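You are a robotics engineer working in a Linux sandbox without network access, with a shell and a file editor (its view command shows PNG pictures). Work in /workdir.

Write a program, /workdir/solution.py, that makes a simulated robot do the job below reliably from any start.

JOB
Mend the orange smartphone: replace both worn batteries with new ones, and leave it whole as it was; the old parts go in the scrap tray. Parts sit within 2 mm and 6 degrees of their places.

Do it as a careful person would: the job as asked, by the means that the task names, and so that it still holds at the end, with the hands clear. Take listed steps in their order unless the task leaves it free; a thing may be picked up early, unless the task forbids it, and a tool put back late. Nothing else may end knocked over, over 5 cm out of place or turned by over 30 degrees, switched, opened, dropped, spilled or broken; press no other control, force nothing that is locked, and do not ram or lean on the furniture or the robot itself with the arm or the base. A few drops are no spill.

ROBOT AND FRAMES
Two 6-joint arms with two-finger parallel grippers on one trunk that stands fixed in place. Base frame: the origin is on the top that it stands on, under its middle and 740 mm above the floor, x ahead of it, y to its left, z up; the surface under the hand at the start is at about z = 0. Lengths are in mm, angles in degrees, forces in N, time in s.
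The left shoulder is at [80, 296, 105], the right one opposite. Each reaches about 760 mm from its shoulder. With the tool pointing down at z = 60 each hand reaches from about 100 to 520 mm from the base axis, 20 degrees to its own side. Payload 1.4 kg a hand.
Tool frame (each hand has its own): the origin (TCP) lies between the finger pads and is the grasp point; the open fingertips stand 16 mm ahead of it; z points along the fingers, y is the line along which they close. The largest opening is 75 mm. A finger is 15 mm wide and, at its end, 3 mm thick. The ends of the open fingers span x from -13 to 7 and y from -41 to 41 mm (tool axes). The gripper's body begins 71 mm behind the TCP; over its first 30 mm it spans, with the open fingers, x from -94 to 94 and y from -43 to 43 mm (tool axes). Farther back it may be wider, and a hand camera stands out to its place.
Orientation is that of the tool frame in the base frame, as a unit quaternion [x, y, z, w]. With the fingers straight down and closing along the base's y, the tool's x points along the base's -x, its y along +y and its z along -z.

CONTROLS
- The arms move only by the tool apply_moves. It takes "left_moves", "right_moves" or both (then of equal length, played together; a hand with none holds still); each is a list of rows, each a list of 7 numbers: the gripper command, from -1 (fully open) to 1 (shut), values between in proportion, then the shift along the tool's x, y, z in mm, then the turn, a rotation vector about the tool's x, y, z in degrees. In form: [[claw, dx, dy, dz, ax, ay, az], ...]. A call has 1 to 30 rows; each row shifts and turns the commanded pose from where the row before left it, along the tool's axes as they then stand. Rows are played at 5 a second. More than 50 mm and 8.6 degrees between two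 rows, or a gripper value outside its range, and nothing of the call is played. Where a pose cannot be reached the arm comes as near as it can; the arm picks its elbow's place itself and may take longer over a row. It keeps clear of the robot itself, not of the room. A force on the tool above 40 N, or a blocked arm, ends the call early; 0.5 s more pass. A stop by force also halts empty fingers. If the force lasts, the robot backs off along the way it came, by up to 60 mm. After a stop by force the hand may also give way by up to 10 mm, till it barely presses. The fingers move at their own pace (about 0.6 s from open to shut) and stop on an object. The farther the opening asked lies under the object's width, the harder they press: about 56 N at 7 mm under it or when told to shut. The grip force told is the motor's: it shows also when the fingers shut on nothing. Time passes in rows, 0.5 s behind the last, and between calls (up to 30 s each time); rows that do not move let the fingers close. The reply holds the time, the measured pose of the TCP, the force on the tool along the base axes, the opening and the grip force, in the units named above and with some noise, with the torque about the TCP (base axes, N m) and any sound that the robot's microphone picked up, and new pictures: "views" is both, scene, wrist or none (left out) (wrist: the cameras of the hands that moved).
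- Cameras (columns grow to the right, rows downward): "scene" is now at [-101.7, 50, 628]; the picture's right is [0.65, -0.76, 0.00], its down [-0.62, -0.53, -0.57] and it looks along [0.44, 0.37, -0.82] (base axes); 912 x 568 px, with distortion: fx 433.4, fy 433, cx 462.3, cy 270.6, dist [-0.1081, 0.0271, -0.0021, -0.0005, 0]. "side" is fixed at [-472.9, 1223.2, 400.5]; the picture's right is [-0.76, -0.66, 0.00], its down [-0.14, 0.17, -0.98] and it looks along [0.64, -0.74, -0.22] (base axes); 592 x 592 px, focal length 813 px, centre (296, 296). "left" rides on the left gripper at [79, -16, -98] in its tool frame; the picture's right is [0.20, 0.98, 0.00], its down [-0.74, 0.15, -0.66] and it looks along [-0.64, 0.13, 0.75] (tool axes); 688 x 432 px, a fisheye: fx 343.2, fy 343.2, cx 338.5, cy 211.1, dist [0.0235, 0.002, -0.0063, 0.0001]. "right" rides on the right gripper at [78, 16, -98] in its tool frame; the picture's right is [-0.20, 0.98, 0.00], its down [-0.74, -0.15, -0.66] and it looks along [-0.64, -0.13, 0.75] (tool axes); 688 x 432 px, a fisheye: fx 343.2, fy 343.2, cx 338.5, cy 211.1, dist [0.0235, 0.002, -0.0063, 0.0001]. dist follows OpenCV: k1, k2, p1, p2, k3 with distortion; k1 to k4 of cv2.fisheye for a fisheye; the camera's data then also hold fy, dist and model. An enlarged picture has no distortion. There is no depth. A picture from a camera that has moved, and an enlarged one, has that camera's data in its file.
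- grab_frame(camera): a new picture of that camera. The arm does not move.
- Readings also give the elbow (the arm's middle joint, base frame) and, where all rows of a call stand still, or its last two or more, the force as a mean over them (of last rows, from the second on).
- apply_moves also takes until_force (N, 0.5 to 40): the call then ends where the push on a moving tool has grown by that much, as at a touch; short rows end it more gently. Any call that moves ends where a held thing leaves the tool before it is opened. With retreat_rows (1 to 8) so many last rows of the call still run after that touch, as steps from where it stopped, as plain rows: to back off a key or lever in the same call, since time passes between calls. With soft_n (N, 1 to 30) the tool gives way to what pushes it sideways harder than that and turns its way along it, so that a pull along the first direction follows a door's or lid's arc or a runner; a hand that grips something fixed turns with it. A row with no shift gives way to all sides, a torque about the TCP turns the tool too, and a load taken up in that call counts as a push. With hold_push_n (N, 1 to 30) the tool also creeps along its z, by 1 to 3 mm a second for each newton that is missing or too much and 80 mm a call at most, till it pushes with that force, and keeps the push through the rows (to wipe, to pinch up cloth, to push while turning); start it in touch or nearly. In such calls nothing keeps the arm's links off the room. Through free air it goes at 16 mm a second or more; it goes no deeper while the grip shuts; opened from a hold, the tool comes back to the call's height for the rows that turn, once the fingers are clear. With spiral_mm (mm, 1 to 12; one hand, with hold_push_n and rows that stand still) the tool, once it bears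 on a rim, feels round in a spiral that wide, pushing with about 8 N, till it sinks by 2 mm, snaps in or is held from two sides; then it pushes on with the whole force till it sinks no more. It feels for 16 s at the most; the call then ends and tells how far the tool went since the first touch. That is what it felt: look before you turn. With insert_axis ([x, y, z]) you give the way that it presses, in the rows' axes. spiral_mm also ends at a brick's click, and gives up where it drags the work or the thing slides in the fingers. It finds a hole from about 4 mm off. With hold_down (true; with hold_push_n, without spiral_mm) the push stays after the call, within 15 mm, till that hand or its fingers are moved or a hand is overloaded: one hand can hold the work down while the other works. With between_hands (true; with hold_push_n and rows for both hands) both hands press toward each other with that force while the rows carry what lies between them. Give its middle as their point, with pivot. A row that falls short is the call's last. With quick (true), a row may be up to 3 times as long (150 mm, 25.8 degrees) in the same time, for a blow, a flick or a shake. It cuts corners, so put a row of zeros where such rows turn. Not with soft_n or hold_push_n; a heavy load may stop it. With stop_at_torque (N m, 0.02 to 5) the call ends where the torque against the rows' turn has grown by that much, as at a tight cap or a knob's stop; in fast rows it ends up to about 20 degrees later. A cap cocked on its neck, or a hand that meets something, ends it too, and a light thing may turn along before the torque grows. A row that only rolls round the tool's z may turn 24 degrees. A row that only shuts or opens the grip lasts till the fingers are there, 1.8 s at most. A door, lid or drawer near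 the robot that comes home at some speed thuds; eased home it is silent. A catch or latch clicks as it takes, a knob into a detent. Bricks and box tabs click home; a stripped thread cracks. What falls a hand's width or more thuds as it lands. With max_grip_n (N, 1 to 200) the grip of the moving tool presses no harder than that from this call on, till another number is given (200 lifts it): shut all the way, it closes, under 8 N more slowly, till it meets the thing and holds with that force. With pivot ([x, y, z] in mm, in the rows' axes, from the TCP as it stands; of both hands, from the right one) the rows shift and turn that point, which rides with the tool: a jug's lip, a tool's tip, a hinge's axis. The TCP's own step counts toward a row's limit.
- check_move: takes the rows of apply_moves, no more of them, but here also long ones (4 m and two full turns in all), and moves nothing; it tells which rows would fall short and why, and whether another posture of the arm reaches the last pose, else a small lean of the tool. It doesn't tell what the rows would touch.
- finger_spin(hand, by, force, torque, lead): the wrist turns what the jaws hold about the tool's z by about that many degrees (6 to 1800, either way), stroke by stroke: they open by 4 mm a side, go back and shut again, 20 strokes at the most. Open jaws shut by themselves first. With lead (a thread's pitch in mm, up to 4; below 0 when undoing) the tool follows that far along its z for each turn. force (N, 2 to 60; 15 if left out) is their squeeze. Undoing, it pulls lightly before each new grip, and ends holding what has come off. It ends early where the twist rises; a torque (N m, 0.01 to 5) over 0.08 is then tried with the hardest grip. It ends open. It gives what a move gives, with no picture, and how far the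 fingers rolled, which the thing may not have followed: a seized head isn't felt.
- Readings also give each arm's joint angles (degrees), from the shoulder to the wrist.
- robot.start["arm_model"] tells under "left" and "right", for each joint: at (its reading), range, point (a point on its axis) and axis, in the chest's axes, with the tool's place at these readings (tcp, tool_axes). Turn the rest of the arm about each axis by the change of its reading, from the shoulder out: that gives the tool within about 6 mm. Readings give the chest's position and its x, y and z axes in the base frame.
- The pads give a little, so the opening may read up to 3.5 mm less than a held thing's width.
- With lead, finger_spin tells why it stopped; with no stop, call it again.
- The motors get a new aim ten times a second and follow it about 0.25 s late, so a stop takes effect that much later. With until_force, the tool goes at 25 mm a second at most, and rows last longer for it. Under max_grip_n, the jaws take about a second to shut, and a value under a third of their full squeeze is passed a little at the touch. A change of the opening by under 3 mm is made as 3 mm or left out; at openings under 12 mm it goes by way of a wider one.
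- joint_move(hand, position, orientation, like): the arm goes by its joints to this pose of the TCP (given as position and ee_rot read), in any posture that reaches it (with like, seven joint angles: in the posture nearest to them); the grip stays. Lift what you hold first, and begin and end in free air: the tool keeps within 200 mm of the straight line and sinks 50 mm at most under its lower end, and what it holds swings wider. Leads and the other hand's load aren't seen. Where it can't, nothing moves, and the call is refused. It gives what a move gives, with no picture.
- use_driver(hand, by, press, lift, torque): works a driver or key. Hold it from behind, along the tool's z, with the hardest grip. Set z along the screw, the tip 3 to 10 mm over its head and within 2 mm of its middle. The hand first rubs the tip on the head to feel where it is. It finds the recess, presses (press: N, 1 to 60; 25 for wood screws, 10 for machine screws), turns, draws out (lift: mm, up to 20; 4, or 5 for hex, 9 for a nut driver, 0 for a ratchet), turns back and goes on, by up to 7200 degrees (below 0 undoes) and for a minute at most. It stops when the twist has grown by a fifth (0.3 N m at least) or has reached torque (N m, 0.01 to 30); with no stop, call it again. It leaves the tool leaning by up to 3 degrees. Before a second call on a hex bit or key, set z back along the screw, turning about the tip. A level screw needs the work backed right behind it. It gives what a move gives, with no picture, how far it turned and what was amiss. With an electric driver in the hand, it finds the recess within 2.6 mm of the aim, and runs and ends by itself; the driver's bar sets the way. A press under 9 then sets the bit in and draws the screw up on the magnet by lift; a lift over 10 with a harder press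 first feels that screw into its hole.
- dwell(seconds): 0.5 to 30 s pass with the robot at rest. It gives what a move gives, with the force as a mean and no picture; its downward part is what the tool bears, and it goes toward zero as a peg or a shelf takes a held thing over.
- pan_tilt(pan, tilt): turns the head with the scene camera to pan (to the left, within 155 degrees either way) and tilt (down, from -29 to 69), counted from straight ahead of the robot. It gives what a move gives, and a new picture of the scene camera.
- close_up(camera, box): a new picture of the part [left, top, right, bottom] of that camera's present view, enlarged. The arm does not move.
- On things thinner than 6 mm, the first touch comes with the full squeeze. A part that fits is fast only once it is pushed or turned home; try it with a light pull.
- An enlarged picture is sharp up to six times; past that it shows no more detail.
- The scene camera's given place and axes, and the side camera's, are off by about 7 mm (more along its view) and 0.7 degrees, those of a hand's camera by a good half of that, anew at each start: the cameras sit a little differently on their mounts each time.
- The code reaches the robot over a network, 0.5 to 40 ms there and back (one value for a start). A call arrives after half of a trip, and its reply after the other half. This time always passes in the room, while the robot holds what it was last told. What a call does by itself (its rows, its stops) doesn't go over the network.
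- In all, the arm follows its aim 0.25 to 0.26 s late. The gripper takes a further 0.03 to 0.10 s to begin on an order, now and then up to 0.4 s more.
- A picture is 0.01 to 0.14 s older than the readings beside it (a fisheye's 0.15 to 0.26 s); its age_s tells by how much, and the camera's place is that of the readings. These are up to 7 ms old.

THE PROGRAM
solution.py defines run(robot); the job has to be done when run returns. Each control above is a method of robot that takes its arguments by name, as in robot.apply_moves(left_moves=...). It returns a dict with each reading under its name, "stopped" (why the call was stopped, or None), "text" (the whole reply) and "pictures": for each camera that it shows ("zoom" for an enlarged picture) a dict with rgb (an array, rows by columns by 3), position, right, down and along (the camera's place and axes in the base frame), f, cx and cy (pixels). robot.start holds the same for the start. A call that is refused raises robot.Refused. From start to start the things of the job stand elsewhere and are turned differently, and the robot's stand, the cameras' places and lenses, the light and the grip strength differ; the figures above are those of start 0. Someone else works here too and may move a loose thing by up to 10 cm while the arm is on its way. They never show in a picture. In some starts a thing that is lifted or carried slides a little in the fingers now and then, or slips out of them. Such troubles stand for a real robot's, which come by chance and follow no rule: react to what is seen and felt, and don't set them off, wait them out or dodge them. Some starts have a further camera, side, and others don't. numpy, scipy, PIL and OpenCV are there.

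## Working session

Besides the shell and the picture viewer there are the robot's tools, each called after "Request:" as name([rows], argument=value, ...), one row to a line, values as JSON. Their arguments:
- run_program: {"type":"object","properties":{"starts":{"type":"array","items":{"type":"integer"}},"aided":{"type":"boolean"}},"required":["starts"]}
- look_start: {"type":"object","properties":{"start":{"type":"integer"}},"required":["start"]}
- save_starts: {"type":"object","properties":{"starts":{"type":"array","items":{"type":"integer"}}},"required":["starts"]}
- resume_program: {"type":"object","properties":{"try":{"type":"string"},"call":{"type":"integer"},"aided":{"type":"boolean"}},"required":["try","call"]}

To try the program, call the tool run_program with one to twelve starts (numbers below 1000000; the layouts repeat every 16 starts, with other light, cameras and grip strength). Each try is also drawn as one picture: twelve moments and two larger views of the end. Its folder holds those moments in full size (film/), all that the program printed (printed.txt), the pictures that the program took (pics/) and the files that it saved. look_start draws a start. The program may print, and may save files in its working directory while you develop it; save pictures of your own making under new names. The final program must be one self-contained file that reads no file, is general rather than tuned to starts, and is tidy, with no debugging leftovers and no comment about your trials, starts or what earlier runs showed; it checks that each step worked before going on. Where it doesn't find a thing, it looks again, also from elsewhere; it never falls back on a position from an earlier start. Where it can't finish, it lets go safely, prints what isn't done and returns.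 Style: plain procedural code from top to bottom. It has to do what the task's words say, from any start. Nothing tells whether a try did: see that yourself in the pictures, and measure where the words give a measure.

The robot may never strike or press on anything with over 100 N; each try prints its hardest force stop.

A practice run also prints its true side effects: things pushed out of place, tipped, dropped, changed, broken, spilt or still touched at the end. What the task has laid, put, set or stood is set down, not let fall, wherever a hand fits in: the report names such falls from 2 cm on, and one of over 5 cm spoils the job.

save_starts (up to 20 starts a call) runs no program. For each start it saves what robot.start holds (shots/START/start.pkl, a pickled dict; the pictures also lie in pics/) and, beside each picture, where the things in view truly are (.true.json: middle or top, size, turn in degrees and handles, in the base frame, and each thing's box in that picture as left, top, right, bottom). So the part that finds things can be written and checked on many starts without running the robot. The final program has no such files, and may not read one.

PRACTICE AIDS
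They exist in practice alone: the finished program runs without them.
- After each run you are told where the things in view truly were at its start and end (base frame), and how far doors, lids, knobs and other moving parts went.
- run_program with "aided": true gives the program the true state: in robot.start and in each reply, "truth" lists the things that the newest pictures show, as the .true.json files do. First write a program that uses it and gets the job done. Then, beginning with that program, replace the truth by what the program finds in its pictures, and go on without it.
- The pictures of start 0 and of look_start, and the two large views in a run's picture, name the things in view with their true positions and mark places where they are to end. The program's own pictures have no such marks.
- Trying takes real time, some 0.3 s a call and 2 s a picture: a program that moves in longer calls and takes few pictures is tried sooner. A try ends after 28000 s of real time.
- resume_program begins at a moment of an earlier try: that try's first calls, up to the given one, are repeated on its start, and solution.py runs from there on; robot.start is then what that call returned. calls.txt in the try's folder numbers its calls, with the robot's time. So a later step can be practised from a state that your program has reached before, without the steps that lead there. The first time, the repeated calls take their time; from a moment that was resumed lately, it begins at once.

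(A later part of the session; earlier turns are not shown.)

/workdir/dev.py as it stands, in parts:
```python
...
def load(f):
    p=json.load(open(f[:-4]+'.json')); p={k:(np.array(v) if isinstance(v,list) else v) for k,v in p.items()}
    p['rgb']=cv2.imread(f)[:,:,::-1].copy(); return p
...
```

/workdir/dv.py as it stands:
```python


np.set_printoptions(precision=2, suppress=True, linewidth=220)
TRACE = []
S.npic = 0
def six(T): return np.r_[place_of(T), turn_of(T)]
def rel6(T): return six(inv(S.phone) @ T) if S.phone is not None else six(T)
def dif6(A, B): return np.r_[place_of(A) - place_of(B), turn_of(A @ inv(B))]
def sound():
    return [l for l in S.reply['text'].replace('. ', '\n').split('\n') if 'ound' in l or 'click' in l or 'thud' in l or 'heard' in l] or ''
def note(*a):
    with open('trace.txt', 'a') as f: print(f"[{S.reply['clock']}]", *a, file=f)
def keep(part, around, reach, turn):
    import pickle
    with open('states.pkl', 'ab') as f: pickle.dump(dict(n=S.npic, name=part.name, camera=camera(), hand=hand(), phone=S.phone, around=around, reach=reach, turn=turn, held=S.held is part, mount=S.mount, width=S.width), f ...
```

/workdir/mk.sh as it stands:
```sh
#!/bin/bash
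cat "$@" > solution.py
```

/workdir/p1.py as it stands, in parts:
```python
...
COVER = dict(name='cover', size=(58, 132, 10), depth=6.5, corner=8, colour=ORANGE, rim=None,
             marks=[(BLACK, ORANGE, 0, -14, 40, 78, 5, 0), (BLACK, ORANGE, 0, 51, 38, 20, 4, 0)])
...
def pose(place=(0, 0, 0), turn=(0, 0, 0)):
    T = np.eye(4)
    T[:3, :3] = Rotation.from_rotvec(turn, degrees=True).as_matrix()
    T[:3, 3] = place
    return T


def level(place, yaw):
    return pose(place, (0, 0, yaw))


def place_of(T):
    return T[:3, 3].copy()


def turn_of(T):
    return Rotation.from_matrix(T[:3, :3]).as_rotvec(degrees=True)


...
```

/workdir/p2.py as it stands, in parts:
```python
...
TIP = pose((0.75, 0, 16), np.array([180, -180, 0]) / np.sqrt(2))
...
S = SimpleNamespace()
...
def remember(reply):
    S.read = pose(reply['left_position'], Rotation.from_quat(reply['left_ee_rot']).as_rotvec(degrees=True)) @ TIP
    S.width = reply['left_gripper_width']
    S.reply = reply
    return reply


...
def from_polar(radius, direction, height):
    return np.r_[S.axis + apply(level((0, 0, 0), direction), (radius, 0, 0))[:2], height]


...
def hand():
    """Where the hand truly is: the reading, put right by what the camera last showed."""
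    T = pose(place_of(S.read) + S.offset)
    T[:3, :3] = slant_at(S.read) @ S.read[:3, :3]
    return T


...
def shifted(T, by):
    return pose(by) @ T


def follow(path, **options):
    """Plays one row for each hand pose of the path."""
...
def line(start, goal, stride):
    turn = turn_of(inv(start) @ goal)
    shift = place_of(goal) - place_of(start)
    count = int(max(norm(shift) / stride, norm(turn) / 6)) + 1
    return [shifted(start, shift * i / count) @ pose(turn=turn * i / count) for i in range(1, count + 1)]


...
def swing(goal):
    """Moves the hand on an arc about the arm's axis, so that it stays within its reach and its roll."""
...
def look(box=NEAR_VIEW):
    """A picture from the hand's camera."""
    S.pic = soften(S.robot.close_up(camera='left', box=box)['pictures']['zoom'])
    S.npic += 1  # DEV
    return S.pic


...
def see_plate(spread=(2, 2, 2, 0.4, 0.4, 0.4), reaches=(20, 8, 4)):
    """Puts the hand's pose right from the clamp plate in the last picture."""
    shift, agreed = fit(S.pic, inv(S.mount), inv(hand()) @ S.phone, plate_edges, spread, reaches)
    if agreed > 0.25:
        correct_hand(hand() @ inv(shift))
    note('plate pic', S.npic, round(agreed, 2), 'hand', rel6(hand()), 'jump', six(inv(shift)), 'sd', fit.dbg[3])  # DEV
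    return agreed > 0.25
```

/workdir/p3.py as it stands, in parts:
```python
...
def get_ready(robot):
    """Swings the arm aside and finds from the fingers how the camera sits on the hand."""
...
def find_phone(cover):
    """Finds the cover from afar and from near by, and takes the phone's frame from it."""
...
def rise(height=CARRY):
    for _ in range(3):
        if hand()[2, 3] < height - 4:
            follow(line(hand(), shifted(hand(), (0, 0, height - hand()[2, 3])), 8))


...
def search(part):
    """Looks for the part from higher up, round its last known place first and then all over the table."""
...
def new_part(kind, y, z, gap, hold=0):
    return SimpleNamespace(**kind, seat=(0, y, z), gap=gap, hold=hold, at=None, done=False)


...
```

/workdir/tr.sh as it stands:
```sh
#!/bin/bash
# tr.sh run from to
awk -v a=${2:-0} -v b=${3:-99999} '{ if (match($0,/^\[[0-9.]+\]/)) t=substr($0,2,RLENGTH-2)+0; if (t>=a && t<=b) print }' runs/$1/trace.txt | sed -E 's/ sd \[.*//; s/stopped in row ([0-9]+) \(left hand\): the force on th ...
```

```bash
cd /workdir && ./tr.sh 012_start3 200 | grep -v "plate pic\|like 0 \|^left\|^right\|^chest\|^head" | grep "MISS\|heard\|TOUCH\|GRIP"; ./tr.sh 012_start3 290 | grep -v "like 0 "
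```

```text
[203.2] GRIPPED new battery [-118.87 213.52 18.28 0.96 -0.65 -4.3] seat (0, -26, 29) grip [-0.11 -2.89 5.11 0.21 -0.28 -0.14] 39.3
[215.8] move 15 {uf5} TOUCH@11 F [0.1, -0.4, 0.6] w 39.3 hand [0.24 -23.7 25.65 -0.1 -0.34 0.08] err [0.09 -0.04 11.2 -0.16 -0.32 -0.16] 
[215.8] MISS new battery [0.01 -0.23 1.48 -0.03 -0.06 0.07]
[218.3] MISS new battery [0.01 -0.22 1.64 -0.22 -0.47 -0.05]
[223.0] MISS new battery [0.01 -0.53 -0.19 -0.68 0.12 0.24]
[236.5] GRIPPED new battery [-37.2 208.64 17.76 0.91 -0.43 -3.59] seat (0, 7, 29) grip [-0.12 -0.52 3.84 -0.32 0.08 -0.01] 39.3
[253.7] move 15 {uf5} TOUCH@12 F [-0.5, -0.9, 0.3] w 39.3 hand [0.38 7.34 26.09 -0.01 0.52 -0.08] err [-0.27 -0.01 9.5 -0.4 0.24 0.01] 
[253.7] MISS new battery [0.56 -0.55 2.02 3.06 -0.12 -0.07]
[261.2] move 15 {uf5} TOUCH@13 F [0.5, -0.5, 0.8] w 39.3 hand [1.98 9.7 26.55 0.38 -0.34 0.25] err [1.57 2.02 9.1 0.07 -0.24 -0.] 
[261.2] MISS new battery [2.52 1.1 2.15 -0.02 -0.22 0.05]
[266.5] move 15 {uf5} TOUCH@14 F [-0.1, 1.0, -0.1] w 39.3 hand [2.85 8.62 27.17 0.35 -0.28 0.02] err [2.31 0.77 11.2 0.24 -0.41 -0.01] 
[266.5] MISS new battery [2.44 1.15 1.96 0.18 -0.34 -0.05]
[274.9] move 15 {uf5} TOUCH@14 F [0.6, 0.9, 0.1] w 39.3 hand [0.69 7.08 25.66 -0.04 0.2 0.23] err [1.12 -0.32 9.9 -0.08 -0.08 0.] 
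[274.9] MISS new battery [0.48 -0.19 0.74 0. 0.13 0.13]
[277.5] MISS new battery [0.46 -0.15 0.62 0.01 -0.26 0.19]
[282.3] MISS new battery [0.02 -0.78 0.18 0.4 -1.34 0.12]
[290.3] move 5 {} F [-0.1, -0.5, 0.2] w 62.4 hand [-269.54 -211.58 22.61 -1.24 -0.65 -91.72] err [1.51 -1.02 2.7 -0.1 -0.64 0.17] 
[290.3] part shield pic 125 like 0.89 agreed 1.0 [-266.4 -212.13 12.9 -2.03 -0.37 -90.81] in hand [0.25 3.21 -9.7 -0.66 -0.34 0.91]
[290.3] steer 0 [-0.24 -3.32 7.66 0.66 0.34 -0.91]
[291.6] move 3 {uf8} F [0.1, -1.1, 1.6] w 62.0 hand [-267.85 -213.71 16.73 -2.32 -0.08 -91.13] err [-1.47 -1.65 1.84 -0. 0.36 -0.33] 
[291.6] part shield pic 126 like 0.88 agreed 1.0 [-265.72 -211.18 13.27 -1.85 -0.33 -90.57] in hand [-2.66 2.16 -3.34 0.46 0.14 0.56]
[291.6] steer 1 [2.63 -2.16 1.36 -0.46 -0.14 -0.56]
[293.4] move 6 {uf6} F [-0.6, -1.2, 0.6] w 62.0 hand [-267.75 -213.71 16.73 -2.32 -0.08 -91.13] err [-1.91 -2.44 8.26 -0.15 0.44 -0.57] 
[293.4] part shield pic 127 like 0.89 agreed 1.0 [-265.56 -211.36 13.4 -1.85 -0.37 -90.59] in hand [-2.47 2.22 -3.21 0.49 0.11 0.55]
[293.4] steer 0 [2.45 -2.22 8.04 -0.49 -0.11 -0.55]
[294.1] move 3 {uf8} F [-0.9, -1.2, 0.5] w 62.0 hand [-267.75 -213.71 16.73 -2.32 -0.08 -91.13] err [-2.08 -2.25 8.13 -0.12 0.47 -0.56] 
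[294.1] part shield pic 128 like 0.89 agreed 1.0 [-265.59 -211.38 13.47 -1.92 -0.36 -90.62] in hand [-2.46 2.19 -3.15 0.44 0.07 0.51]
[294.1] steer 1 [2.44 -2.18 7.97 -0.44 -0.07 -0.51]
[295.1] move 3 {uf8} F [-0.6, -0.9, 1.3] w 62.0 hand [-267.75 -213.71 16.73 -2.32 -0.08 -91.13] err [-2.04 -2.23 8.06 -0.08 0.42 -0.52] 
[295.1] part shield pic 129 like 0.88 agreed 1.0 [-265.57 -211.39 13.44 -1.88 -0.37 -90.61] in hand [-2.45 2.22 -3.18 0.47 0.09 0.52]
[295.1] steer 2 [2.42 -2.21 8. -0.47 -0.09 -0.52]
[296.2] move 3 {uf8} F [0.2, -1.3, 0.7] w 62.0 hand [-267.75 -213.71 16.63 -2.32 -0.08 -91.13] err [-2.07 -2.22 7.99 -0.1 0.45 -0.53] 
[296.2] part shield pic 130 like 0.88 agreed 1.0 [-265.57 -211.39 13.35 -1.85 -0.35 -90.58] in hand [-2.44 2.21 -3.16 0.48 0.13 0.55]
[296.2] steer 3 [2.42 -2.2 7.99 -0.48 -0.13 -0.55]
[297.2] move 3 {uf8} F [-0.3, -2.0, 1.3] w 62.0 hand [-267.75 -213.71 16.63 -2.32 -0.08 -91.13] err [-2.07 -2.22 8.08 -0.14 0.46 -0.56] 
[297.2] part shield pic 131 like 0.88 agreed 1.0 [-265.62 -211.41 13.42 -1.88 -0.34 -90.61] in hand [-2.43 2.16 -3.09 0.45 0.11 0.52]
[297.2] steer 4 [2.4 -2.16 7.92 -0.45 -0.11 -0.52]
[298.4] move 3 {uf8} F [0.3, -1.4, 1.4] w 62.0 hand [-267.75 -213.71 16.63 -2.32 -0.08 -91.13] err [-2.02 -2.21 8.01 -0.12 0.43 -0.53] 
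[298.4] part shield pic 132 like 0.88 agreed 1.0 [-265.58 -211.4 13.38 -1.86 -0.33 -90.59] in hand [-2.43 2.2 -3.13 0.45 0.13 0.55]
[298.4] steer 5 [2.4 -2.2 7.96 -0.45 -0.13 -0.55]
[299.5] move 3 {uf8} F [0.4, -2.3, 1.9] w 62.0 hand [-267.75 -213.71 16.63 -2.32 -0.08 -91.13] err [-2.06 -2.21 8.05 -0.14 0.44 -0.55] 
[299.5] part shield pic 133 like 0.88 agreed 1.0 [-265.58 -211.41 13.38 -1.85 -0.33 -90.59] in hand [-2.42 2.2 -3.13 0.46 0.14 0.54]
[299.5] steer 6 [2.4 -2.2 7.96 -0.46 -0.14 -0.54]
[300.5] move 3 {uf8} F [-0.8, -1.7, 1.3] w 62.0 hand [-267.75 -213.71 16.63 -2.32 -0.08 -91.13] err [-2.06 -2.21 8.05 -0.15 0.45 -0.55] 
[300.5] part shield pic 134 like 0.88 agreed 1.0 [-265.6 -211.41 13.41 -1.86 -0.4 -90.64] in hand [-2.42 2.18 -3.11 0.49 0.09 0.49]
[300.5] steer 7 [2.4 -2.17 7.93 -0.49 -0.09 -0.49]
[301.2] move 3 {uf8} F [-0.4, -1.2, 0.9] w 62.0 hand [-267.75 -213.71 16.63 -2.32 -0.08 -91.13] err [-2.04 -2.2 8.02 -0.1 0.48 -0.5] 
[301.2] part shield pic 135 like 0.88 agreed 1.0 [-265.59 -211.42 13.39 -1.85 -0.36 -90.61] in hand [-2.42 2.19 -3.12 0.48 0.12 0.52]
[301.2] steer 8 [2.39 -2.19 7.95 -0.48 -0.12 -0.52]
[302.2] move 3 {uf8} F [0.0, -1.7, 1.6] w 62.0 hand [-267.75 -213.71 16.63 -2.32 -0.08 -91.13] err [-2.05 -2.2 8.04 -0.13 0.46 -0.53] 
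[302.2] part shield pic 136 like 0.88 agreed 1.0 [-265.6 -211.41 13.41 -1.87 -0.38 -90.64] in hand [-2.42 2.18 -3.11 0.48 0.1 0.49]
[302.2] steer 9 [2.4 -2.17 7.93 -0.48 -0.1 -0.49]
[303.1] move 3 {uf8} F [-0.2, -0.8, 1.1] w 62.0 hand [-267.75 -213.71 16.63 -2.32 -0.08 -91.13] err [-2.04 -2.2 8.02 -0.11 0.47 -0.5] 
```

```bash
cd /workdir && ./tr.sh 012_start3 105 135 | grep -v "plate pic\|like 0 " | tail -24; python3 - <<'E'
import pickle,glob
s=pickle.load(open('shots/0/start.pkl','rb')) if glob.glob('shots/0/start.pkl') else None
print(s['arm_model']['left'])
E
./tr.sh 012_start3 240 283 | grep -v "like 0 \|^left\|^right\|^chest\|^head"
```

```text
[111.0] part shield pic 42 like 0.88 agreed 1.0 [0.01 26.41 31. 0.17 -0.2 -0.07] in hand [1.38 0.16 6.24 -0.05 -0.1 0.01]
[111.0] steer 1 [-1.39 -0.16 -1.43 0.05 0.1 -0.01]
[111.7] move 1 {uf8} F [-0.9, -1.0, -0.8] w 56.4 hand [0.57 26.98 26.56 0.3 -0.17 -0.08] err [0.54 0.56 0.36 0.13 0.02 -0.01] 
[111.7] part shield pic 43 like 0.89 agreed 1.0 [0.03 26.53 30.96 0.09 -0.13 -0.06] in hand [-0.69 0.52 4.5 -0.19 0.09 0.23]
[111.7] steer 2 [0.7 -0.5 0.3 0.19 -0.09 -0.23]
[113.1] move 1 {'max_grip_n': 22} F [-0.8, -0.1, -0.3] w 47.5 hand [-0.13 25.97 26.36 0.36 0.02 -0.3] err [-0.87 -0.08 -0.1 0.08 0.24 0.] 
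[113.1] part shield pic 44 like 0.85 agreed 1.0 [-0. 26.2 31.08 0.2 -0.14 -0.04] in hand [-0.07 0.49 4.44 -0.26 -0.23 0.31]
[113.1] GRIPPED shield [-0. 26.2 31.08 0.2 -0.14 -0.04] seat (0, 27, 30.6) grip [-0.07 0.49 4.44 -0.26 -0.23 0.31] 47.5
[115.5] move 9 {} F [0.9, 0.3, -0.9] w 47.5 hand [0.37 26.09 39.44 0.3 0.42 -0.35] err [0.31 0.35 -3.2 -0.16 0.33 0.] ['heard: pop']
[116.4] move 2 {} F [-0.5, 0.0, -0.1] w 47.5 hand [0.98 25.41 48.63 0.38 0.33 -0.52] err [0.62 -0.68 0.63 0.08 -0.08 -0.16] 
[116.4] part shield pic 45 like 0.86 agreed 1.0 [0.86 26.56 52.36 0.2 0.07 -0.06] in hand [-0.07 0.48 4.43 -0.2 -0.32 0.32]
[121.3] move 21 {} F [0.4, -0.8, -0.1] w 47.5 hand [-265.78 -215.91 48.14 0.53 -0.14 -90.76] err [0.7 -2.18 0.14 -0.07 -0.23 0.27] 
[121.3] part shield pic 46 like 0.86 agreed 1.0 [-265.31 -215.87 52.54 0.18 -0.31 -90.48] in hand [-0.07 0.5 4.4 -0.11 -0.33 0.29]
[123.1] move 6 {uf8} F [-0.9, 0.1, 1.1] w 47.5 hand [-266.87 -212.2 17.44 0.44 -0.06 -90.88] err [-0.4 1.52 1.44 -0.08 -0.2 0.12] 
[125.2] move 13 {uf4} TOUCH@8 F [0.8, 0.2, -0.1] w 47.5 hand [-267.16 -211.46 9.04 0.54 0.03 -91.11] err [-0.3 0.74 9.6 0.12 -0. -0.23] 
[126.5] move 13 {uf4} TOUCH@4 F [0.5, -0.2, -0.5] w 47.5 hand [-266.96 -211.46 9.04 0.54 0.03 -91.11] err [0.2 0. 18. 0. 0. 0.] 
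[126.5] DOWN shield height 5.044569264909647
[127.4] move 1 {'max_grip_n': 22} F [-0.6, -0.4, -0.1] w 59.4 hand [-266.61 -213.47 8.55 0.17 -0.14 -90.99] err [0.37 -2. -0.5 -0.34 0.12 0.11] 
[128.9] move 5 {} F [0.2, -0.6, -0.9] w 59.7 hand [-267.26 -211.54 20.34 0.64 0.65 -90.87] err [-0.67 1.92 -2.2 0.8 0.21 0.12] 
[128.9] part shield pic 47 like 0.9 agreed 1.0 [-266.23 -211.18 12.58 -1.74 -0.09 -90.64] in hand [-0.26 1.03 -7.77 -1.02 -1.99 0.22]
[130.3] move 4 {} F [-0.2, -0.3, 0.1] w 59.7 hand [-266.86 -212.24 48.74 0.63 0.66 -90.98] err [0.4 -0.7 0.74 0. 0.01 -0.11] 
[134.6] move 18 {} F [0.4, 1.3, 0.9] w 59.7 hand [0.88 -26.17 54.75 0.03 -0.17 -0.54] err [0.89 -0.16 0.75 0.03 -0.17 -0.54] 
[134.6] part worn battery pic 48 like 0.89 agreed 0.92 [-0.08 6.88 29.19 -0.54 -0.09 -0.01] in hand [-1.03 31.97 -26.01 -0.63 0.08 0.81]
[134.6] part worn battery pic 48 like 0.84 agreed 0.93 [-0.14 -26.4 28.74 -0.86 -0.03 -0.02] in hand [-0.62 -1.3 -26.41 -0.95 0.13 0.8]
{'at': [11.92, 25.04, 0.0, 74.21, 81.51, 89.68, 11.9], 'range': [[-148.0, 173.0], [-88.0, 118.0], [0.0, 0.0], [2.0, 175.0], [-88.0, 88.0], [2.0, 178.0], [-118.0, 118.0]], 'point': [[60.0, 300.0, -40.9], [79.6, 295.8, 0.0], [79.6, 295.8, 0.0], [188.9, 272.8, 239.2], [434.9, 220.9, 259.1], [472.6, 212.9, 184.6], [433.5, 221.0, 149.8]], 'axis': [[0.0, 0.0, -1.0], [0.2065, 0.9785, 0.0], [0.0, 0.0, 0.0], [0.2065, 0.9785, 0.0], [0.2065, 0.9785, 0.0], [0.9784, -0.2065, -0.0131], [0.0139, 0.0027, 0.9999]], 'slides': [False, False, False, False, False, False, False], 'tcp': [387.7, 220.6, 19.4], 'tool_axes': [[-0.9999, 0.0003, 0.0139], [0.0002, 1.0, -0.0027], [-0.0139, -0.0027, -0.9999]]}
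[240.0] move 3 {} F [-0.4, -0.9, -0.2] w 39.3 hand [-38.28 209.19 48.83 0.66 -0.26 -3.42] err [0.2 0. 0.83 0. 0. -0.] 
[240.0] part new battery pic 94 like 0.79 agreed 0.9 [-38.44 208.61 52.7 0.43 -0.06 -3.38] in hand [-0.11 -0.55 3.87 -0.24 0.2 0.05]
[242.6] move 10 {} F [1.4, 1.3, 0.9] w 39.3 hand [1.2 5.71 48.74 0.08 -0.18 -0.58] err [1.1 -1.84 0.74 -0.16 0.02 -0.54] 
[242.6] plate pic 95 0.46 hand [-0.13 9.3 49.42 0.12 0.02 -0.51] jump [-1.36 3.57 0.67 0.04 0.2 0.07]
[242.6] part new battery pic 95 like 0.77 agreed 0.85 [-0.28 9.04 52.9 0.52 -0.06 -0.42] in hand [-0.15 -0.26 3.49 0.4 -0.08 0.09]
[244.0] move 4 {} F [0.0, 1.5, 0.2] w 39.3 hand [0.19 9.42 37.82 0.2 -0.39 0.06] err [0.02 2.19 3.31 0.61 -0.46 0.15] 
[244.0] plate pic 96 0.47 hand [0.25 4.79 38.07 0.12 -0.34 -0.] jump [0.05 -4.63 0.27 -0.08 0.05 -0.06]
[244.0] part new battery pic 96 like 0.76 agreed 0.85 [0.09 4.18 42.03 -0.05 -0.3 -0.03] in hand [-0.14 -0.6 3.96 -0.18 0.04 -0.03]
[244.0] steer 0 [0.11 -2.8 8.04 -0.05 -0.3 -0.03]
[245.1] move 3 {uf8} F [-0.9, -1.7, -1.3] w 39.3 hand [-2.04 5.55 28.57 -0.11 0.4 0.] err [-2.16 -2.1 -1.47 -0.3 0.43 -0.03] 
[245.1] plate pic 97 0.45 hand [-0.5 5.12 29.88 0.1 -0.15 -0.24] jump [1.54 -0.42 1.32 0.22 -0.55 -0.24]
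[245.1] part new battery pic 97 like 0.76 agreed 0.84 [-0.65 4.65 33.88 0.89 0.02 -0.2] in hand [-0.14 -0.47 4. 0.79 0.17 0.04]
[245.1] steer 1 [-0.64 -2.29 -0.14 0.89 0.02 -0.2]
[245.9] move 1 {uf8} F [-1.2, -1.3, -1.2] w 39.3 hand [-0.17 8.26 28.99 -0.47 -0.06 0.17] err [-0.33 0.85 -1. 0.32 0.12 0.21] 
[245.9] plate pic 98 0.45 hand [-2.06 6.75 27. -0.56 0.33 0.25] jump [-1.89 -1.49 -2. -0.09 0.39 0.08]
[245.9] part new battery pic 98 like 0.77 agreed 0.72 [-2.15 5.94 31.85 2.73 0.14 0.3] in hand [-0.12 -0.85 4.84 3.29 -0.19 0.06]
[245.9] steer 2 [-2.15 -0.71 -2.17 2.73 0.13 0.32]
[246.8] move 1 {uf8} F [-2.4, 0.0, -0.1] w 39.3 hand [0.2 8.14 28.46 -3.01 -0.11 -0.3] err [0.08 0.57 -0.66 0.28 -0.31 -0.23] 
[246.8] plate pic 99 0.43 hand [0.69 9.27 28.38 -2.93 -0.2 -0.13] jump [0.49 1.14 -0.03 0.08 -0.1 0.17]
[246.8] part new battery pic 99 like 0.74 agreed 0.85 [0.53 9.19 31.93 -2.8 -0.31 -0.21] in hand [-0.14 -0.27 3.54 0.13 -0.1 -0.08]
[246.8] steer 3 [0.56 2.02 -2.07 -2.8 -0.3 -0.21]
[247.6] move 1 {uf8} F [-0.1, 1.3, -1.7] w 39.3 hand [2.14 8.19 30.02 -0.65 0.24 0.01] err [1.99 0.95 -0.44 -0.52 0.13 -0.07] 
[247.6] plate pic 100 0.45 hand [1.96 9.31 29.74 -1.35 0.23 0.1] jump [-0.17 1.13 -0.26 -0.7 -0.02 0.08]
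[247.6] part new battery pic 100 like 0.76 agreed 0.84 [1.82 9.19 33.21 -1.14 0.07 0.02] in hand [-0.15 -0.2 3.46 0.21 -0.16 -0.08]
[247.6] steer 4 [1.82 2.12 -0.78 -1.14 0.07 0.01]
[248.3] move 1 {uf8} F [0.2, 0.7, -0.4] w 39.3 hand [0.52 6.86 31.33 -0.53 -0.11 0.25] err [0.38 -0.33 0.79 -0.32 -0.27 0.17] 
[248.3] plate pic 101 0.45 hand [1.21 7.29 31.81 -0.13 0.08 0.19] jump [0.7 0.43 0.49 0.4 0.19 -0.06]
[248.3] part new battery pic 101 like 0.77 agreed 0.85 [1.07 6.9 35.53 -0.18 -0.11 0.07] in hand [-0.14 -0.4 3.71 -0.05 -0.19 -0.12]
[248.3] steer 5 [1.08 -0.11 1.53 -0.18 -0.11 0.07]
[249.1] move 1 {uf8} F [-0.4, 0.0, -0.2] w 39.3 hand [-0.42 6.53 30.61 0.27 0.16 0.02] err [-0.54 -0.88 0.32 0.22 -0.03 -0.1] 
[249.1] plate pic 102 0.46 hand [-1.64 5.54 30.76 0.37 0.32 0.11] jump [-1.21 -0.98 0.15 0.09 0.16 0.09]
[249.1] part new battery pic 102 like 0.77 agreed 0.83 [-1.75 5.05 34.57 0.25 0.02 -0.02] in hand [-0.14 -0.47 3.81 -0.12 -0.3 -0.13]
[249.1] steer 6 [-1.76 -1.93 0.56 0.25 0.02 -0.02]
[249.9] move 1 {uf8} F [-0.8, -0.6, 0.1] w 39.3 hand [-2.09 6.82 30.16 0.29 0.57 0.28] err [-2.2 -0.68 -0.03 0.17 0.27 0.14] 
[249.9] plate pic 103 0.46 hand [-1.26 5.7 30.43 0.37 0.37 0.02] jump [0.81 -1.13 0.28 0.08 -0.2 -0.26]
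[249.9] part new battery pic 103 like 0.77 agreed 0.85 [-1.38 5.25 34.19 0.24 0.08 -0.12] in hand [-0.14 -0.42 3.76 -0.13 -0.29 -0.13]
[249.9] steer 7 [-1.39 -1.73 0.18 0.24 0.08 -0.12]
[250.7] move 1 {uf8} F [-0.1, 0.3, -0.2] w 39.3 hand [0.8 7.17 30.73 0.36 0.21 -0.15] err [0.68 -0.25 0.49 0.23 -0.08 -0.28] 
[250.7] plate pic 104 0.45 hand [0.64 7.35 30.59 0.39 0.27 -0.08] jump [-0.15 0.18 -0.14 0.03 0.06 0.06]
[250.7] part new battery pic 104 like 0.77 agreed 0.83 [0.52 6.96 34.27 0.29 0.01 -0.24] in hand [-0.14 -0.36 3.68 -0.1 -0.26 -0.16]
[250.7] steer 8 [0.52 -0.02 0.28 0.29 0.01 -0.24]
[253.7] move 15 {uf5} TOUCH@12 F [-0.5, -0.9, 0.3] w 39.3 hand [0.38 7.34 26.09 -0.01 0.52 -0.08] err [-0.27 -0.01 9.5 -0.4 0.24 0.01] 
[253.7] plate pic 105 0.44 hand [0.63 7.39 26.07 -0.01 0.53 -0.12] jump [0.25 0.05 -0.02 0. 0.02 -0.04]
[253.7] part new battery pic 105 like 0.78 agreed 0.71 [0.56 6.45 31.02 3.06 -0.12 -0.07] in hand [-0.11 -0.94 4.95 3.07 -0.65 0.07]
[253.7] MISS new battery [0.56 -0.55 2.02 3.06 -0.12 -0.07]
[254.9] move 3 {} F [0.1, 0.3, -0.6] w 39.3 hand [1.48 7.58 28.87 -0.01 0.7 -0.12] err [0.85 0.2 -2.2 0. 0.16 0.] 
[254.9] plate pic 106 0.45 hand [1.52 7.75 28.83 -0.01 0.56 -0.08] jump [0.04 0.17 -0.04 -0.01 -0.13 0.04]
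[254.9] part new battery pic 106 like 0.77 agreed 0.85 [1.41 7.42 32.5 -0.12 0.42 -0.2] in hand [-0.14 -0.33 3.67 -0.11 -0.15 -0.12]
[254.9] steer 0 [1.39 0.41 -1.5 -0.12 0.42 -0.2]
[255.7] move 1 {uf8} F [0.3, -0.3, 0.4] w 39.3 hand [0.85 7.95 31.63 0.3 -0.26 0.32] err [0.71 0.63 1.3 0.2 -0.4 0.2] 
[255.7] plate pic 107 0.45 hand [2.05 8.15 31.03 0.25 0.01 0.23] jump [1.19 0.19 -0.6 -0.05 0.27 -0.09]
[255.7] part new battery pic 107 like 0.77 agreed 0.85 [1.9 7.72 34.79 0.12 -0.08 0.12] in hand [-0.14 -0.41 3.76 -0.13 -0.09 -0.11]
[255.7] steer 1 [1.91 0.73 0.79 0.12 -0.08 0.12]
[256.5] move 1 {uf8} F [1.2, 0.5, -0.3] w 39.3 hand [-0.63 7.16 29.53 0.18 0.26 0.23] err [-0.77 -0.27 -0.71 0.04 0.16 0.13] 
[256.5] plate pic 108 0.45 hand [-1.42 6.9 30.6 0.24 0.15 0.25] jump [-0.79 -0.25 1.07 0.06 -0.11 0.01]
[256.5] part new battery pic 108 like 0.77 agreed 0.86 [-1.55 6.48 34.35 0.07 0.01 0.18] in hand [-0.15 -0.41 3.76 -0.17 -0.13 -0.07]
[256.5] steer 2 [-1.55 -0.51 0.35 0.07 0.01 0.18]
[257.2] move 1 {uf8} F [0.3, -0.9, -0.4] w 39.3 hand [-1.44 6.48 30.4 0.16 0.23 0.17] err [-1.57 -0.96 0.16 -0.01 0.1 0.1] 
[257.2] plate pic 109 0.46 hand [-2.18 6.75 29.85 0.17 0.22 0.25] jump [-0.74 0.27 -0.55 0. -0.01 0.08]
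[257.2] part new battery pic 109 like 0.77 agreed 0.86 [-2.31 6.38 33.54 0.03 0.05 0.15] in hand [-0.14 -0.35 3.69 -0.14 -0.17 -0.1]
[257.2] steer 3 [-2.32 -0.61 -0.46 0.03 0.05 0.15]
[258.0] move 1 {uf8} F [-2.0, -0.3, -0.6] w 39.3 hand [0.79 7.04 31.95 0.24 -0.02 0.09] err [0.66 -0.32 1.64 0.11 -0.19 -0.01] 
[258.0] plate pic 110 0.45 hand [0.38 7.7 31.45 0.32 -0.09 0.25] jump [-0.4 0.66 -0.51 0.07 -0.07 0.16]
[258.0] part new battery pic 110 like 0.77 agreed 0.87 [0.24 7.22 35.26 0.11 -0.11 0.21] in hand [-0.14 -0.45 3.82 -0.2 -0.02 -0.04]
[258.0] steer 4 [0.25 0.23 1.26 0.11 -0.11 0.21]
[261.2] move 15 {uf5} TOUCH@13 F [0.5, -0.5, 0.8] w 39.3 hand [1.98 9.7 26.55 0.38 -0.34 0.25] err [1.57 2.02 9.1 0.07 -0.24 -0.] 
[261.2] plate pic 111 0.44 hand [2.67 8.64 27.22 0.24 -0.25 0.08] jump [0.69 -1.05 0.67 -0.15 0.08 -0.17]
[261.2] part new battery pic 111 like 0.77 agreed 0.88 [2.52 8.1 31.15 -0.02 -0.22 0.05] in hand [-0.14 -0.52 3.93 -0.26 0.03 -0.02]
[261.2] MISS new battery [2.52 1.1 2.15 -0.02 -0.22 0.05]
[262.4] move 3 {} F [0.8, -0.7, -0.7] w 39.3 hand [0.35 7.8 29.22 0. 0.16 0.08] err [-2.31 -0.87 -3. -0.24 0.41 0.] 
[262.4] plate pic 112 0.44 hand [0.3 7.74 28.57 0.1 0.17 0.02] jump [-0.05 -0.06 -0.65 0.1 0.01 -0.06]
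[262.4] part new battery pic 112 like 0.77 agreed 0.86 [0.17 7.41 32.23 -0.04 0. -0.06] in hand [-0.15 -0.32 3.66 -0.15 -0.17 -0.09]
[262.4] steer 0 [0.17 0.41 -1.77 -0.04 0. -0.06]
[263.1] move 1 {uf8} F [0.0, 0.4, -1.0] w 39.3 hand [0.59 7.04 29.47 0.1 0.17 -0.14] err [0.46 -0.29 -0.87 -0.04 0. -0.22] 
[263.1] plate pic 113 0.44 hand [0.53 7.88 29.97 0.12 0.12 0.03] jump [-0.06 0.85 0.5 0.01 -0.04 0.17]
[263.1] part new battery pic 113 like 0.77 agreed 0.85 [0.4 7.56 33.6 0.06 -0.05 -0.1] in hand [-0.14 -0.31 3.62 -0.06 -0.17 -0.13]
[263.1] steer 1 [0.4 0.56 -0.4 0.06 -0.05 -0.1]
[266.5] move 15 {uf5} TOUCH@14 F [-0.1, 1.0, -0.1] w 39.3 hand [2.85 8.62 27.17 0.35 -0.28 0.02] err [2.31 0.77 11.2 0.24 -0.41 -0.01] 
[266.5] plate pic 114 0.44 hand [2.59 8.56 27.23 0.26 -0.25 0.03] jump [-0.26 -0.06 0.05 -0.1 0.04 0.01]
[266.5] part new battery pic 114 like 0.77 agreed 0.88 [2.44 8.15 30.96 0.18 -0.34 -0.05] in hand [-0.14 -0.4 3.74 -0.08 -0.09 -0.08]
[266.5] MISS new battery [2.44 1.15 1.96 0.18 -0.34 -0.05]
[267.7] move 3 {} F [-0.5, 0.5, -0.2] w 39.3 hand [1.19 8.71 29.93 0.02 0.16 0.2] err [-1.41 0.13 -2.3 -0.24 0.41 0.17] 
[267.7] plate pic 115 0.44 hand [1.43 8.22 29.26 0.08 0.14 0.04] jump [0.24 -0.49 -0.67 0.06 -0.02 -0.16]
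[267.7] part new battery pic 115 like 0.77 agreed 0.85 [1.3 7.85 32.98 -0.08 0.04 -0.09] in hand [-0.14 -0.37 3.72 -0.16 -0.1 -0.13]
[267.7] steer 0 [1.3 0.84 -1.02 -0.08 0.04 -0.09]
[268.4] move 1 {uf8} F [0.7, 0.5, -0.5] w 39.3 hand [1.32 7.72 29.96 0.08 0.14 -0.12] err [1.18 0.36 -0.32 -0.08 0.04 -0.25] 
[268.4] plate pic 116 0.45 hand [1.19 7.99 30.38 0.13 0.16 0.02] jump [-0.14 0.27 0.42 0.05 0.02 0.15]
[268.4] part new battery pic 116 like 0.77 agreed 0.85 [1.05 7.63 34.05 0.02 -0.02 -0.14] in hand [-0.14 -0.35 3.67 -0.11 -0.18 -0.16]
[268.4] steer 1 [1.06 0.63 0.05 0.02 -0.02 -0.14]
[269.2] move 1 {uf8} F [-0.3, 0.6, -1.8] w 39.3 hand [0.93 8.04 31.28 0.29 -0. 0.02] err [0.79 0.69 0.95 0.18 -0.18 -0.14] 
[269.2] plate pic 117 0.45 hand [1.04 7.97 31.4 0.21 -0.05 0.03] jump [0.11 -0.07 0.13 -0.08 -0.04 0.01]
[269.2] part new battery pic 117 like 0.77 agreed 0.85 [0.89 7.58 35.1 0.1 -0.17 -0.09] in hand [-0.14 -0.38 3.7 -0.1 -0.13 -0.12]
[269.2] steer 2 [0.9 0.58 1.1 0.1 -0.17 -0.09]
[270.0] move 1 {uf8} F [-1.5, -0.8, 0.1] w 39.3 hand [-1.41 7.05 30.5 0.05 0.12 0.19] err [-1.54 -0.35 0.2 -0.05 -0.01 0.07] 
[270.0] plate pic 118 0.45 hand [-1.43 6.88 30.71 0.16 0.11 0.23] jump [-0.02 -0.17 0.21 0.11 -0.01 0.04]
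[270.0] part new battery pic 118 like 0.77 agreed 0.85 [-1.57 6.44 34.5 -0.01 0.03 0.19] in hand [-0.14 -0.43 3.79 -0.17 -0.08 -0.04]
[270.0] steer 3 [-1.57 -0.56 0.5 -0.01 0.03 0.19]
[270.8] move 1 {uf8} F [-1.8, 0.0, -0.3] w 39.3 hand [-0.58 6.47 30.41 0.16 0.27 0.23] err [-0.71 -0.98 0.2 -0.01 0.19 0.19] 
[270.8] plate pic 119 0.45 hand [-1.13 7.07 30.42 0.12 0.18 0.23] jump [-0.55 0.6 0. -0.05 -0.08 -0.]
[270.8] part new battery pic 119 like 0.77 agreed 0.86 [-1.26 6.67 34.15 0.02 -0.01 0.1] in hand [-0.14 -0.39 3.73 -0.09 -0.2 -0.13]
[270.8] steer 4 [-1.26 -0.32 0.14 0.02 -0.01 0.1]
[271.6] move 1 {uf8} F [-1.2, -0.5, -0.3] w 39.3 hand [-0.95 7.74 29.92 0.03 0.27 0.23] err [-1.08 0.34 -0.35 -0.06 0.07 0.1] 
[271.6] plate pic 120 0.45 hand [-0.42 7.41 29.76 0.04 0.29 0.23] jump [0.52 -0.33 -0.15 0.01 0.02 -0.]
[271.6] part new battery pic 120 like 0.77 agreed 0.85 [-0.55 7.02 33.51 -0.1 0.14 0.12] in hand [-0.14 -0.39 3.75 -0.14 -0.15 -0.11]
[271.6] steer 5 [-0.56 0.01 -0.49 -0.1 0.14 0.12]
[274.9] move 15 {uf5} TOUCH@14 F [0.6, 0.9, 0.1] w 39.3 hand [0.69 7.08 25.66 -0.04 0.2 0.23] err [1.12 -0.32 9.9 -0.08 -0.08 0.] 
[274.9] plate pic 121 0.44 hand [0.6 7.21 25.97 -0.05 0.23 0.21] jump [-0.09 0.14 0.3 -0.01 0.02 -0.01]
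[274.9] part new battery pic 121 like 0.78 agreed 0.75 [0.48 6.81 29.74 0. 0.13 0.13] in hand [-0.14 -0.4 3.78 0.05 -0.1 -0.08]
[274.9] MISS new battery [0.48 -0.19 0.74 0. 0.13 0.13]
[277.5] move 10 {'hold_push_n': 15} F [-1.7, 2.8, 14.9] w 39.3 hand [1.06 7.09 24.87 -0.13 -0.34 0.21] err [0.46 -0.12 -1.09 -0.08 -0.57 -0.] 
[277.5] clock: 277.5
[277.5] plate pic 122 0.44 hand [0.62 7.26 25.76 -0.22 -0.29 0.21] jump [-0.44 0.17 0.89 -0.08 0.05 -0.]
[277.5] part new battery pic 122 like 0.77 agreed 0.75 [0.46 6.85 29.62 0.01 -0.26 0.19] in hand [-0.13 -0.43 3.86 0.22 0.03 -0.02]
[277.5] MISS new battery [0.46 -0.15 0.62 0.01 -0.26 0.19]
[279.1] move 5 {} F [0.5, 0.7, 8.4] w 39.3 hand [0.52 7.27 26.26 -0.22 -0.29 0.21] err [-0.1 0. -7.5 -0. 0. 0.] 
[280.8] move 1 {'max_grip_n': 22} F [-0.3, 0.1, 0.5] w 45.2 hand [0.12 7.23 26.96 -0.38 -0.29 0.21] err [-0.4 -0.05 0.7 -0.16 0. 0.] 
[282.3] move 5 {} F [0.8, -0.3, 0.3] w 45.2 hand [1.11 6.56 28.46 -0.21 -0.29 0.29] err [1. -0.65 -12.5 0.17 -0. 0.08] 
[282.3] plate pic 123 0.44 hand [1.73 6.91 27.39 -0.27 -0.3 0.31] jump [0.61 0.35 -1.07 -0.06 -0. 0.01]
[282.3] part new battery pic 123 like 0.77 agreed 0.69 [0.02 6.22 29.18 0.4 -1.34 0.12] in hand [-1.7 -0.69 1.79 0.67 -1.05 -0.19]
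[282.3] MISS new battery [0.02 -0.78 0.18 0.4 -1.34 0.12]
```

```bash
cd /workdir && grep -n "291.6\|293.4" runs/012_start3/calls.txt; cat > e4.py <<'E'


def run(robot):
    S.robot = robot; S.phone=None
    remember(robot.start)
    S.axis=np.array([60,300.]); S.offset, S.slant, S.opening = np.zeros(3), np.eye(3), 62
    note(six(hand()), robot.start['left_joint angles'])
    follow(line(hand(), shifted(hand(), (0,0,-8)), 2))
    note(S.reply['text'])
    follow(line(hand(), shifted(hand(), (0,0,60)), 20))
    def check(T, opening):
        step = inv(S.read @ inv(TIP)) @ T @ inv(TIP)
        up = inv(S.read @ inv(TIP)) @ shifted(T,(0,0,50)) @ inv(TIP)
        d = inv(up) @ step
        return robot.check_move(left_moves=[[float(v) for v in (1-opening/37.5, *place_of(s), *turn_of(s))] for s in (up,d)])
    r = check(level(from_polar(170,-90,-5),-90),75)
    note({k:v for k,v in r.items() if k!='pictures'})
    for az in (-90,-80,-70,-60,-45,-20,10):
        for rad in (150,165,180,195,210,240,270,300):
            r = check(level(from_polar(rad,az,-5),az),75)
            note(az, rad, r['text'][:260].replace('\n',' | '))
E
./mk.sh p1.py p2.py dv.py e4.py
```

```text
306:306 291.6 s apply_moves
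307:307 291.6 s close_up
308:308 293.4 s apply_moves
309:309 293.4 s close_up
```

Request:
resume_program(try="012_start3", call=306)

```text
start 3: the program ran to its end; ended at 295 s after 59 calls; force stops 0; side effects: none; picture: runs/013_start3/film.png
truly, at the start (base frame, mm): blue battery middle [281.0, 550.0, 14.0], turned -93.0 degrees; blue battery middle [201.0, 554.0, 14.0], turned -93.0 degrees; phone cover middle [319.0, 348.0, 29.0], turned -90.0 degrees; scrap tray top [349.0, 163.0, 4.0], turned -90.0 degrees; power bank cover middle [404.0, -188.0, 10.0], turned -90.0 degrees; orange phone leaflet middle [559.0, 286.0, 133.0], turned -87.0 degrees; black work mat middle [354.0, -188.0, 2.0], turned -90.0 degrees; scrap tray middle [349.0, 163.0, 11.0], turned -90.0 degrees; power bank case middle [312.0, -188.0, 10.0], turned -90.0 degrees; power bank leaflet middle [583.0, -188.0, 133.0], turned -90.0 degrees; charge display middle [389.0, -8.0, 14.0], turned -90.0 degrees; small parts mat middle [349.0, -8.0, 5.0], turned -90.0 degrees; charger board middle [315.0, -8.0, 14.0], turned -90.0 degrees; green parts mat middle [241.0, 552.0, 5.0], turned -93.0 degrees
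truly, at the end (base frame, mm): blue battery middle [319.0, 355.0, 26.0], turned -90.0 degrees; blue battery middle [319.0, 321.0, 26.0], turned -90.0 degrees; connector shield middle [69.0, 146.0, 4.0], turned 179.0 degrees; charging coil middle [173.0, 65.0, 4.0], turned -157.0 degrees; speaker module middle [222.0, 108.0, 4.0], turned -142.0 degrees; phone cover middle [172.0, 184.0, 5.0], turned -139.0 degrees; worn battery middle [370.0, 163.0, 8.0], turned -180.0 degrees; scrap tray top [349.0, 163.0, 4.0], turned -90.0 degrees; power bank cover middle [404.0, -188.0, 10.0], turned -90.0 degrees; black work mat middle [354.0, -188.0, 2.0], turned -90.0 degrees; power bank case middle [312.0, -188.0, 10.0], turned -90.0 degrees; power bank leaflet middle [583.0, -188.0, 133.0], turned -90.0 degrees; scrap tray middle [349.0, 163.0, 11.0], turned -90.0 degrees; charger board middle [315.0, -8.0, 14.0], turned -90.0 degrees; charge display middle [389.0, -8.0, 14.0], turned -90.0 degrees; small parts mat middle [349.0, -8.0, 5.0], turned -90.0 degrees
```

```bash
cd /workdir && cut -c1-330 runs/013_start3/trace.txt
```

```text
[291.6] [ 56.48 133.82  16.66  -3.77  -0.54 -89.4 ] [73.0, -21.8, 0.0, 143.8, 56.0, 87.2, 73.6]
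[293.1] move 5 {} None F [0.6, -1.3, 0.2] w 62.4 hand [ 56.91 133.26  16.06  -3.87  -0.81 -89.4 ] err [ 0.43 -0.56  7.4  -0.23 -0.11  0.01] 
[293.1] clock: 293.1
left_position: [58.2, 134.1, 32.0]
left_ee_rot: [-0.005, 0.999, -0.026, -0.017]
left_wrist_force: [0.6, -1.3, 0.2]
left_ft_torque: [0.04, 0.0, -0.02]
left_gripper_width: 62.4
left_grip_force: 0.1
left_joint angles: [73.0, -21.8, 0.0, 144.0, 55.5, 87.2, 73.6]
left_elbow: [37.1, 375.0, 350.0]
right_position: [397.3, -296.3, 122.1]
right_ee_rot: [0.0, 1.0, 0.002, -0.011]
right_wrist_force: [-0.9, -0.2, 0.0]
right_ft_torque: [-0.04, 0.0, 0.01]
right_gripper_width: 74.9
right_grip_force: 0.1
right_joint angles: [0.5, 25.9, 0.0, 73.6, 81.8, 89.7, 0.5]
right_elbow: [195.0, -298.8, 342.9]
left joints allow a turn about the tool's z of: [80.0, 0.0]
chest position: [-0.1, -0.0, 105.1]
chest axes: [[1.0, 0.0, 0.0], [0.0, 1.0, 0.0], [0.0, 0.0, 1.0]]
head pan, tilt: [53.2, 62.3]
[294.2] move 3 {} None F [0.9, 1.2, -1.3] w 62.4 hand [ 54.81 137.25  68.75  -3.33   0.27 -89.52] err [-2.1   3.99 -7.3   1.03  0.34 -0.14] 
[294.2] {'stopped': None, 'text': 'every row is in reach', 'every row is in reach': ''}
[294.2] -90 150 left hand would fall short: row 2 (row 2: the arm would meet the robot's body; short by 47.0 mm and 0.0 degrees; no clear posture reaches the last pose from here; it does with the tool turned by [21.0, 21.0, 0.0] degrees about the base axes)
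[294.2] -90 165 every row is in reach
[294.2] -90 180 every row is in reach
[294.2] -90 195 every row is in reach
[294.2] -90 210 every row is in reach
[294.2] -90 240 every row is in reach
[294.2] -90 270 left hand would fall short: row 1, 2 (row 1: the arm would meet the robot's body; short by 24.0 mm and 1.0 degrees; no clear posture reaches the last pose from here; it does with the tool turned by [-15.0, 0.0, 0.0] degrees about the base axes)
[294.2] -90 300 left hand would fall short: row 1, 2 (row 1: the arm would meet the robot's body; short by 52.0 mm and 1.0 degrees; no clear posture reaches the last pose from here; it does with the tool turned by [11.0, 11.0, 0.0] degrees about the base axes)
[294.2] -80 150 left hand would fall short: row 2 (row 2: the arm would meet the robot's body; short by 39.0 mm and 0.0 degrees; no clear posture reaches the last pose from here; it does with the tool turned by [15.0, 3.0, 0.0] degrees about the base axes)
[294.2] -80 165 every row is in reach
[294.2] -80 180 every row is in reach
[294.2] -80 195 every row is in reach
[294.2] -80 210 every row is in reach
[294.2] -80 240 every row is in reach
[294.2] -80 270 every row is in reach
[294.2] -80 300 every row is in reach
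[294.2] -70 150 left hand would fall short: row 2 (row 2: the arm would meet the robot's body; short by 16.0 mm and 0.0 degrees; no clear posture reaches the last pose from here; it does with the tool turned by [-5.0, 14.0, 0.0] degrees about the base axes)
[294.2] -70 165 every row is in reach
[294.2] -70 180 every row is in reach
[294.2] -70 195 every row is in reach
[294.2] -70 210 every row is in reach
[294.2] -70 240 every row is in reach
[294.2] -70 270 every row is in reach
[294.2] -70 300 every row is in reach
[294.2] -60 150 every row is in reach
[294.2] -60 165 every row is in reach
[294.2] -60 180 every row is in reach
[294.2] -60 195 every row is in reach
[294.2] -60 210 every row is in reach
[294.2] -60 240 every row is in reach
[294.2] -60 270 every row is in reach
[294.2] -60 300 every row is in reach
[294.2] -45 150 every row is in reach
[294.2] -45 165 every row is in reach
[294.2] -45 180 every row is in reach
[294.2] -45 195 every row is in reach
[294.2] -45 210 every row is in reach
[294.2] -45 240 every row is in reach
[294.2] -45 270 every row is in reach
[294.2] -45 300 every row is in reach
[294.2] -20 150 every row is in reach
[294.2] -20 165 every row is in reach
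[294.2] -20 180 every row is in reach
[294.2] -20 195 every row is in reach
[294.2] -20 210 every row is in reach
[294.2] -20 240 every row is in reach
[294.2] -20 270 every row is in reach
[294.2] -20 300 every row is in reach
[294.2] 10 150 left hand would fall short: row 1, 2 (row 1: the arm would meet the robot's body; short by 179.0 mm and 72.0 degrees; another posture of the arm reaches the last pose)
[294.2] 10 165 left hand would fall short: row 1, 2 (row 1: the arm would meet the robot's body; short by 183.0 mm and 71.0 degrees; another posture of the arm reaches the last pose)
[294.2] 10 180 left hand would fall short: row 1, 2 (row 1: the arm would meet the robot's body; short by 187.0 mm and 69.0 degrees; another posture of the arm reaches the last pose)
[294.2] 10 195 left hand would fall short: row 1, 2 (row 1: the arm would meet the robot's body; short by 187.0 mm and 66.0 degrees; another posture of the arm reaches the last pose)
[294.2] 10 210 every row is in reach
[294.2] 10 240 every row is in reach
[294.2] 10 270 every row is in reach
[294.2] 10 300 every row is in reach
```

```bash
cd /workdir && python3 - <<'E'
s=open('p3.py').read()
i=s.index('def run(robot)')
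open('p3x.py','w').write(s[:i])
E
cat > e5.py <<'E'
def run(robot):
    cover = new_part(COVER, 0, 34, 12)
    S.parts = [cover]
    get_ready(robot)
    find_phone(cover)
    goal = S.phone @ pose((0, -11, 34))
    for rep in range(2):
        for mode in 'ADEF':
            swing(S.phone @ pose((-60, (-60, 60)[rep], 55)))
            swing(shifted(goal, (0, 0, 16)))
            look(); see_plate()
            def hop(g):
                if mode == 'A': return follow(line(hand(), g, 4), until_force=8)
                if mode == 'F':
                    top = shifted(g, (0, -4, 12))
                    return follow(line(hand(), top, 8) + line(top, shifted(g, (0, 0, 6)), 7) + line(shifted(g, (0, 0, 6)), g, 7))
                top = shifted(g, (0, -3 * (mode == 'D'), 8))
                follow(line(hand(), top, 5) + line(top, g, 4.6), until_force=8)
            for i in range(6):
                hop(goal)
                look(); see_plate()
                note('RES', mode, i, dif6(hand(), goal))
            h = hand()
            g = shifted(h, (0, 0, -4))
            if mode == 'A': follow(line(h, g, 1), until_force=8)
            elif mode == 'F':
                top = shifted(h, (0, -4, 12))
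                follow([top, shifted(h, (0, 0, 6)), h, g])
            else:
                top = shifted(h, (0, -3 * (mode == 'D'), 8))
                follow(line(h, top, 5) + line(top, h, 4.6) + [g], until_force=8)
            look(); see_plate()
            note('RES', mode, 9, dif6(hand(), g))
            rise(55)
E
./mk.sh p1.py p2.py dv.py p3x.py e5.py
cat > res.py <<'E'
import sys,glob,re,numpy as np
np.set_printoptions(precision=2,suppress=True,linewidth=200)
R={}
for f in sorted(glob.glob(f'runs/{sys.argv[1]}_start*/trace.txt')):
    for l in open(f):
        m=re.search(r'RES (\w) (\d+) \[(.*?)\]',l)
        if m: R.setdefault(m[1],{}).setdefault(int(m[2]),[]).append([float(x) for x in m[3].split()])
for k in R:
    print(k)
    for i in R[k]:
        a=np.array(R[k][i]); print(' ',i,'rms',np.sqrt((a**2).mean(0)),'mean',a.mean(0)[:3],'max',abs(a).max(0)[:3])
E
```

```text
(no output)
```

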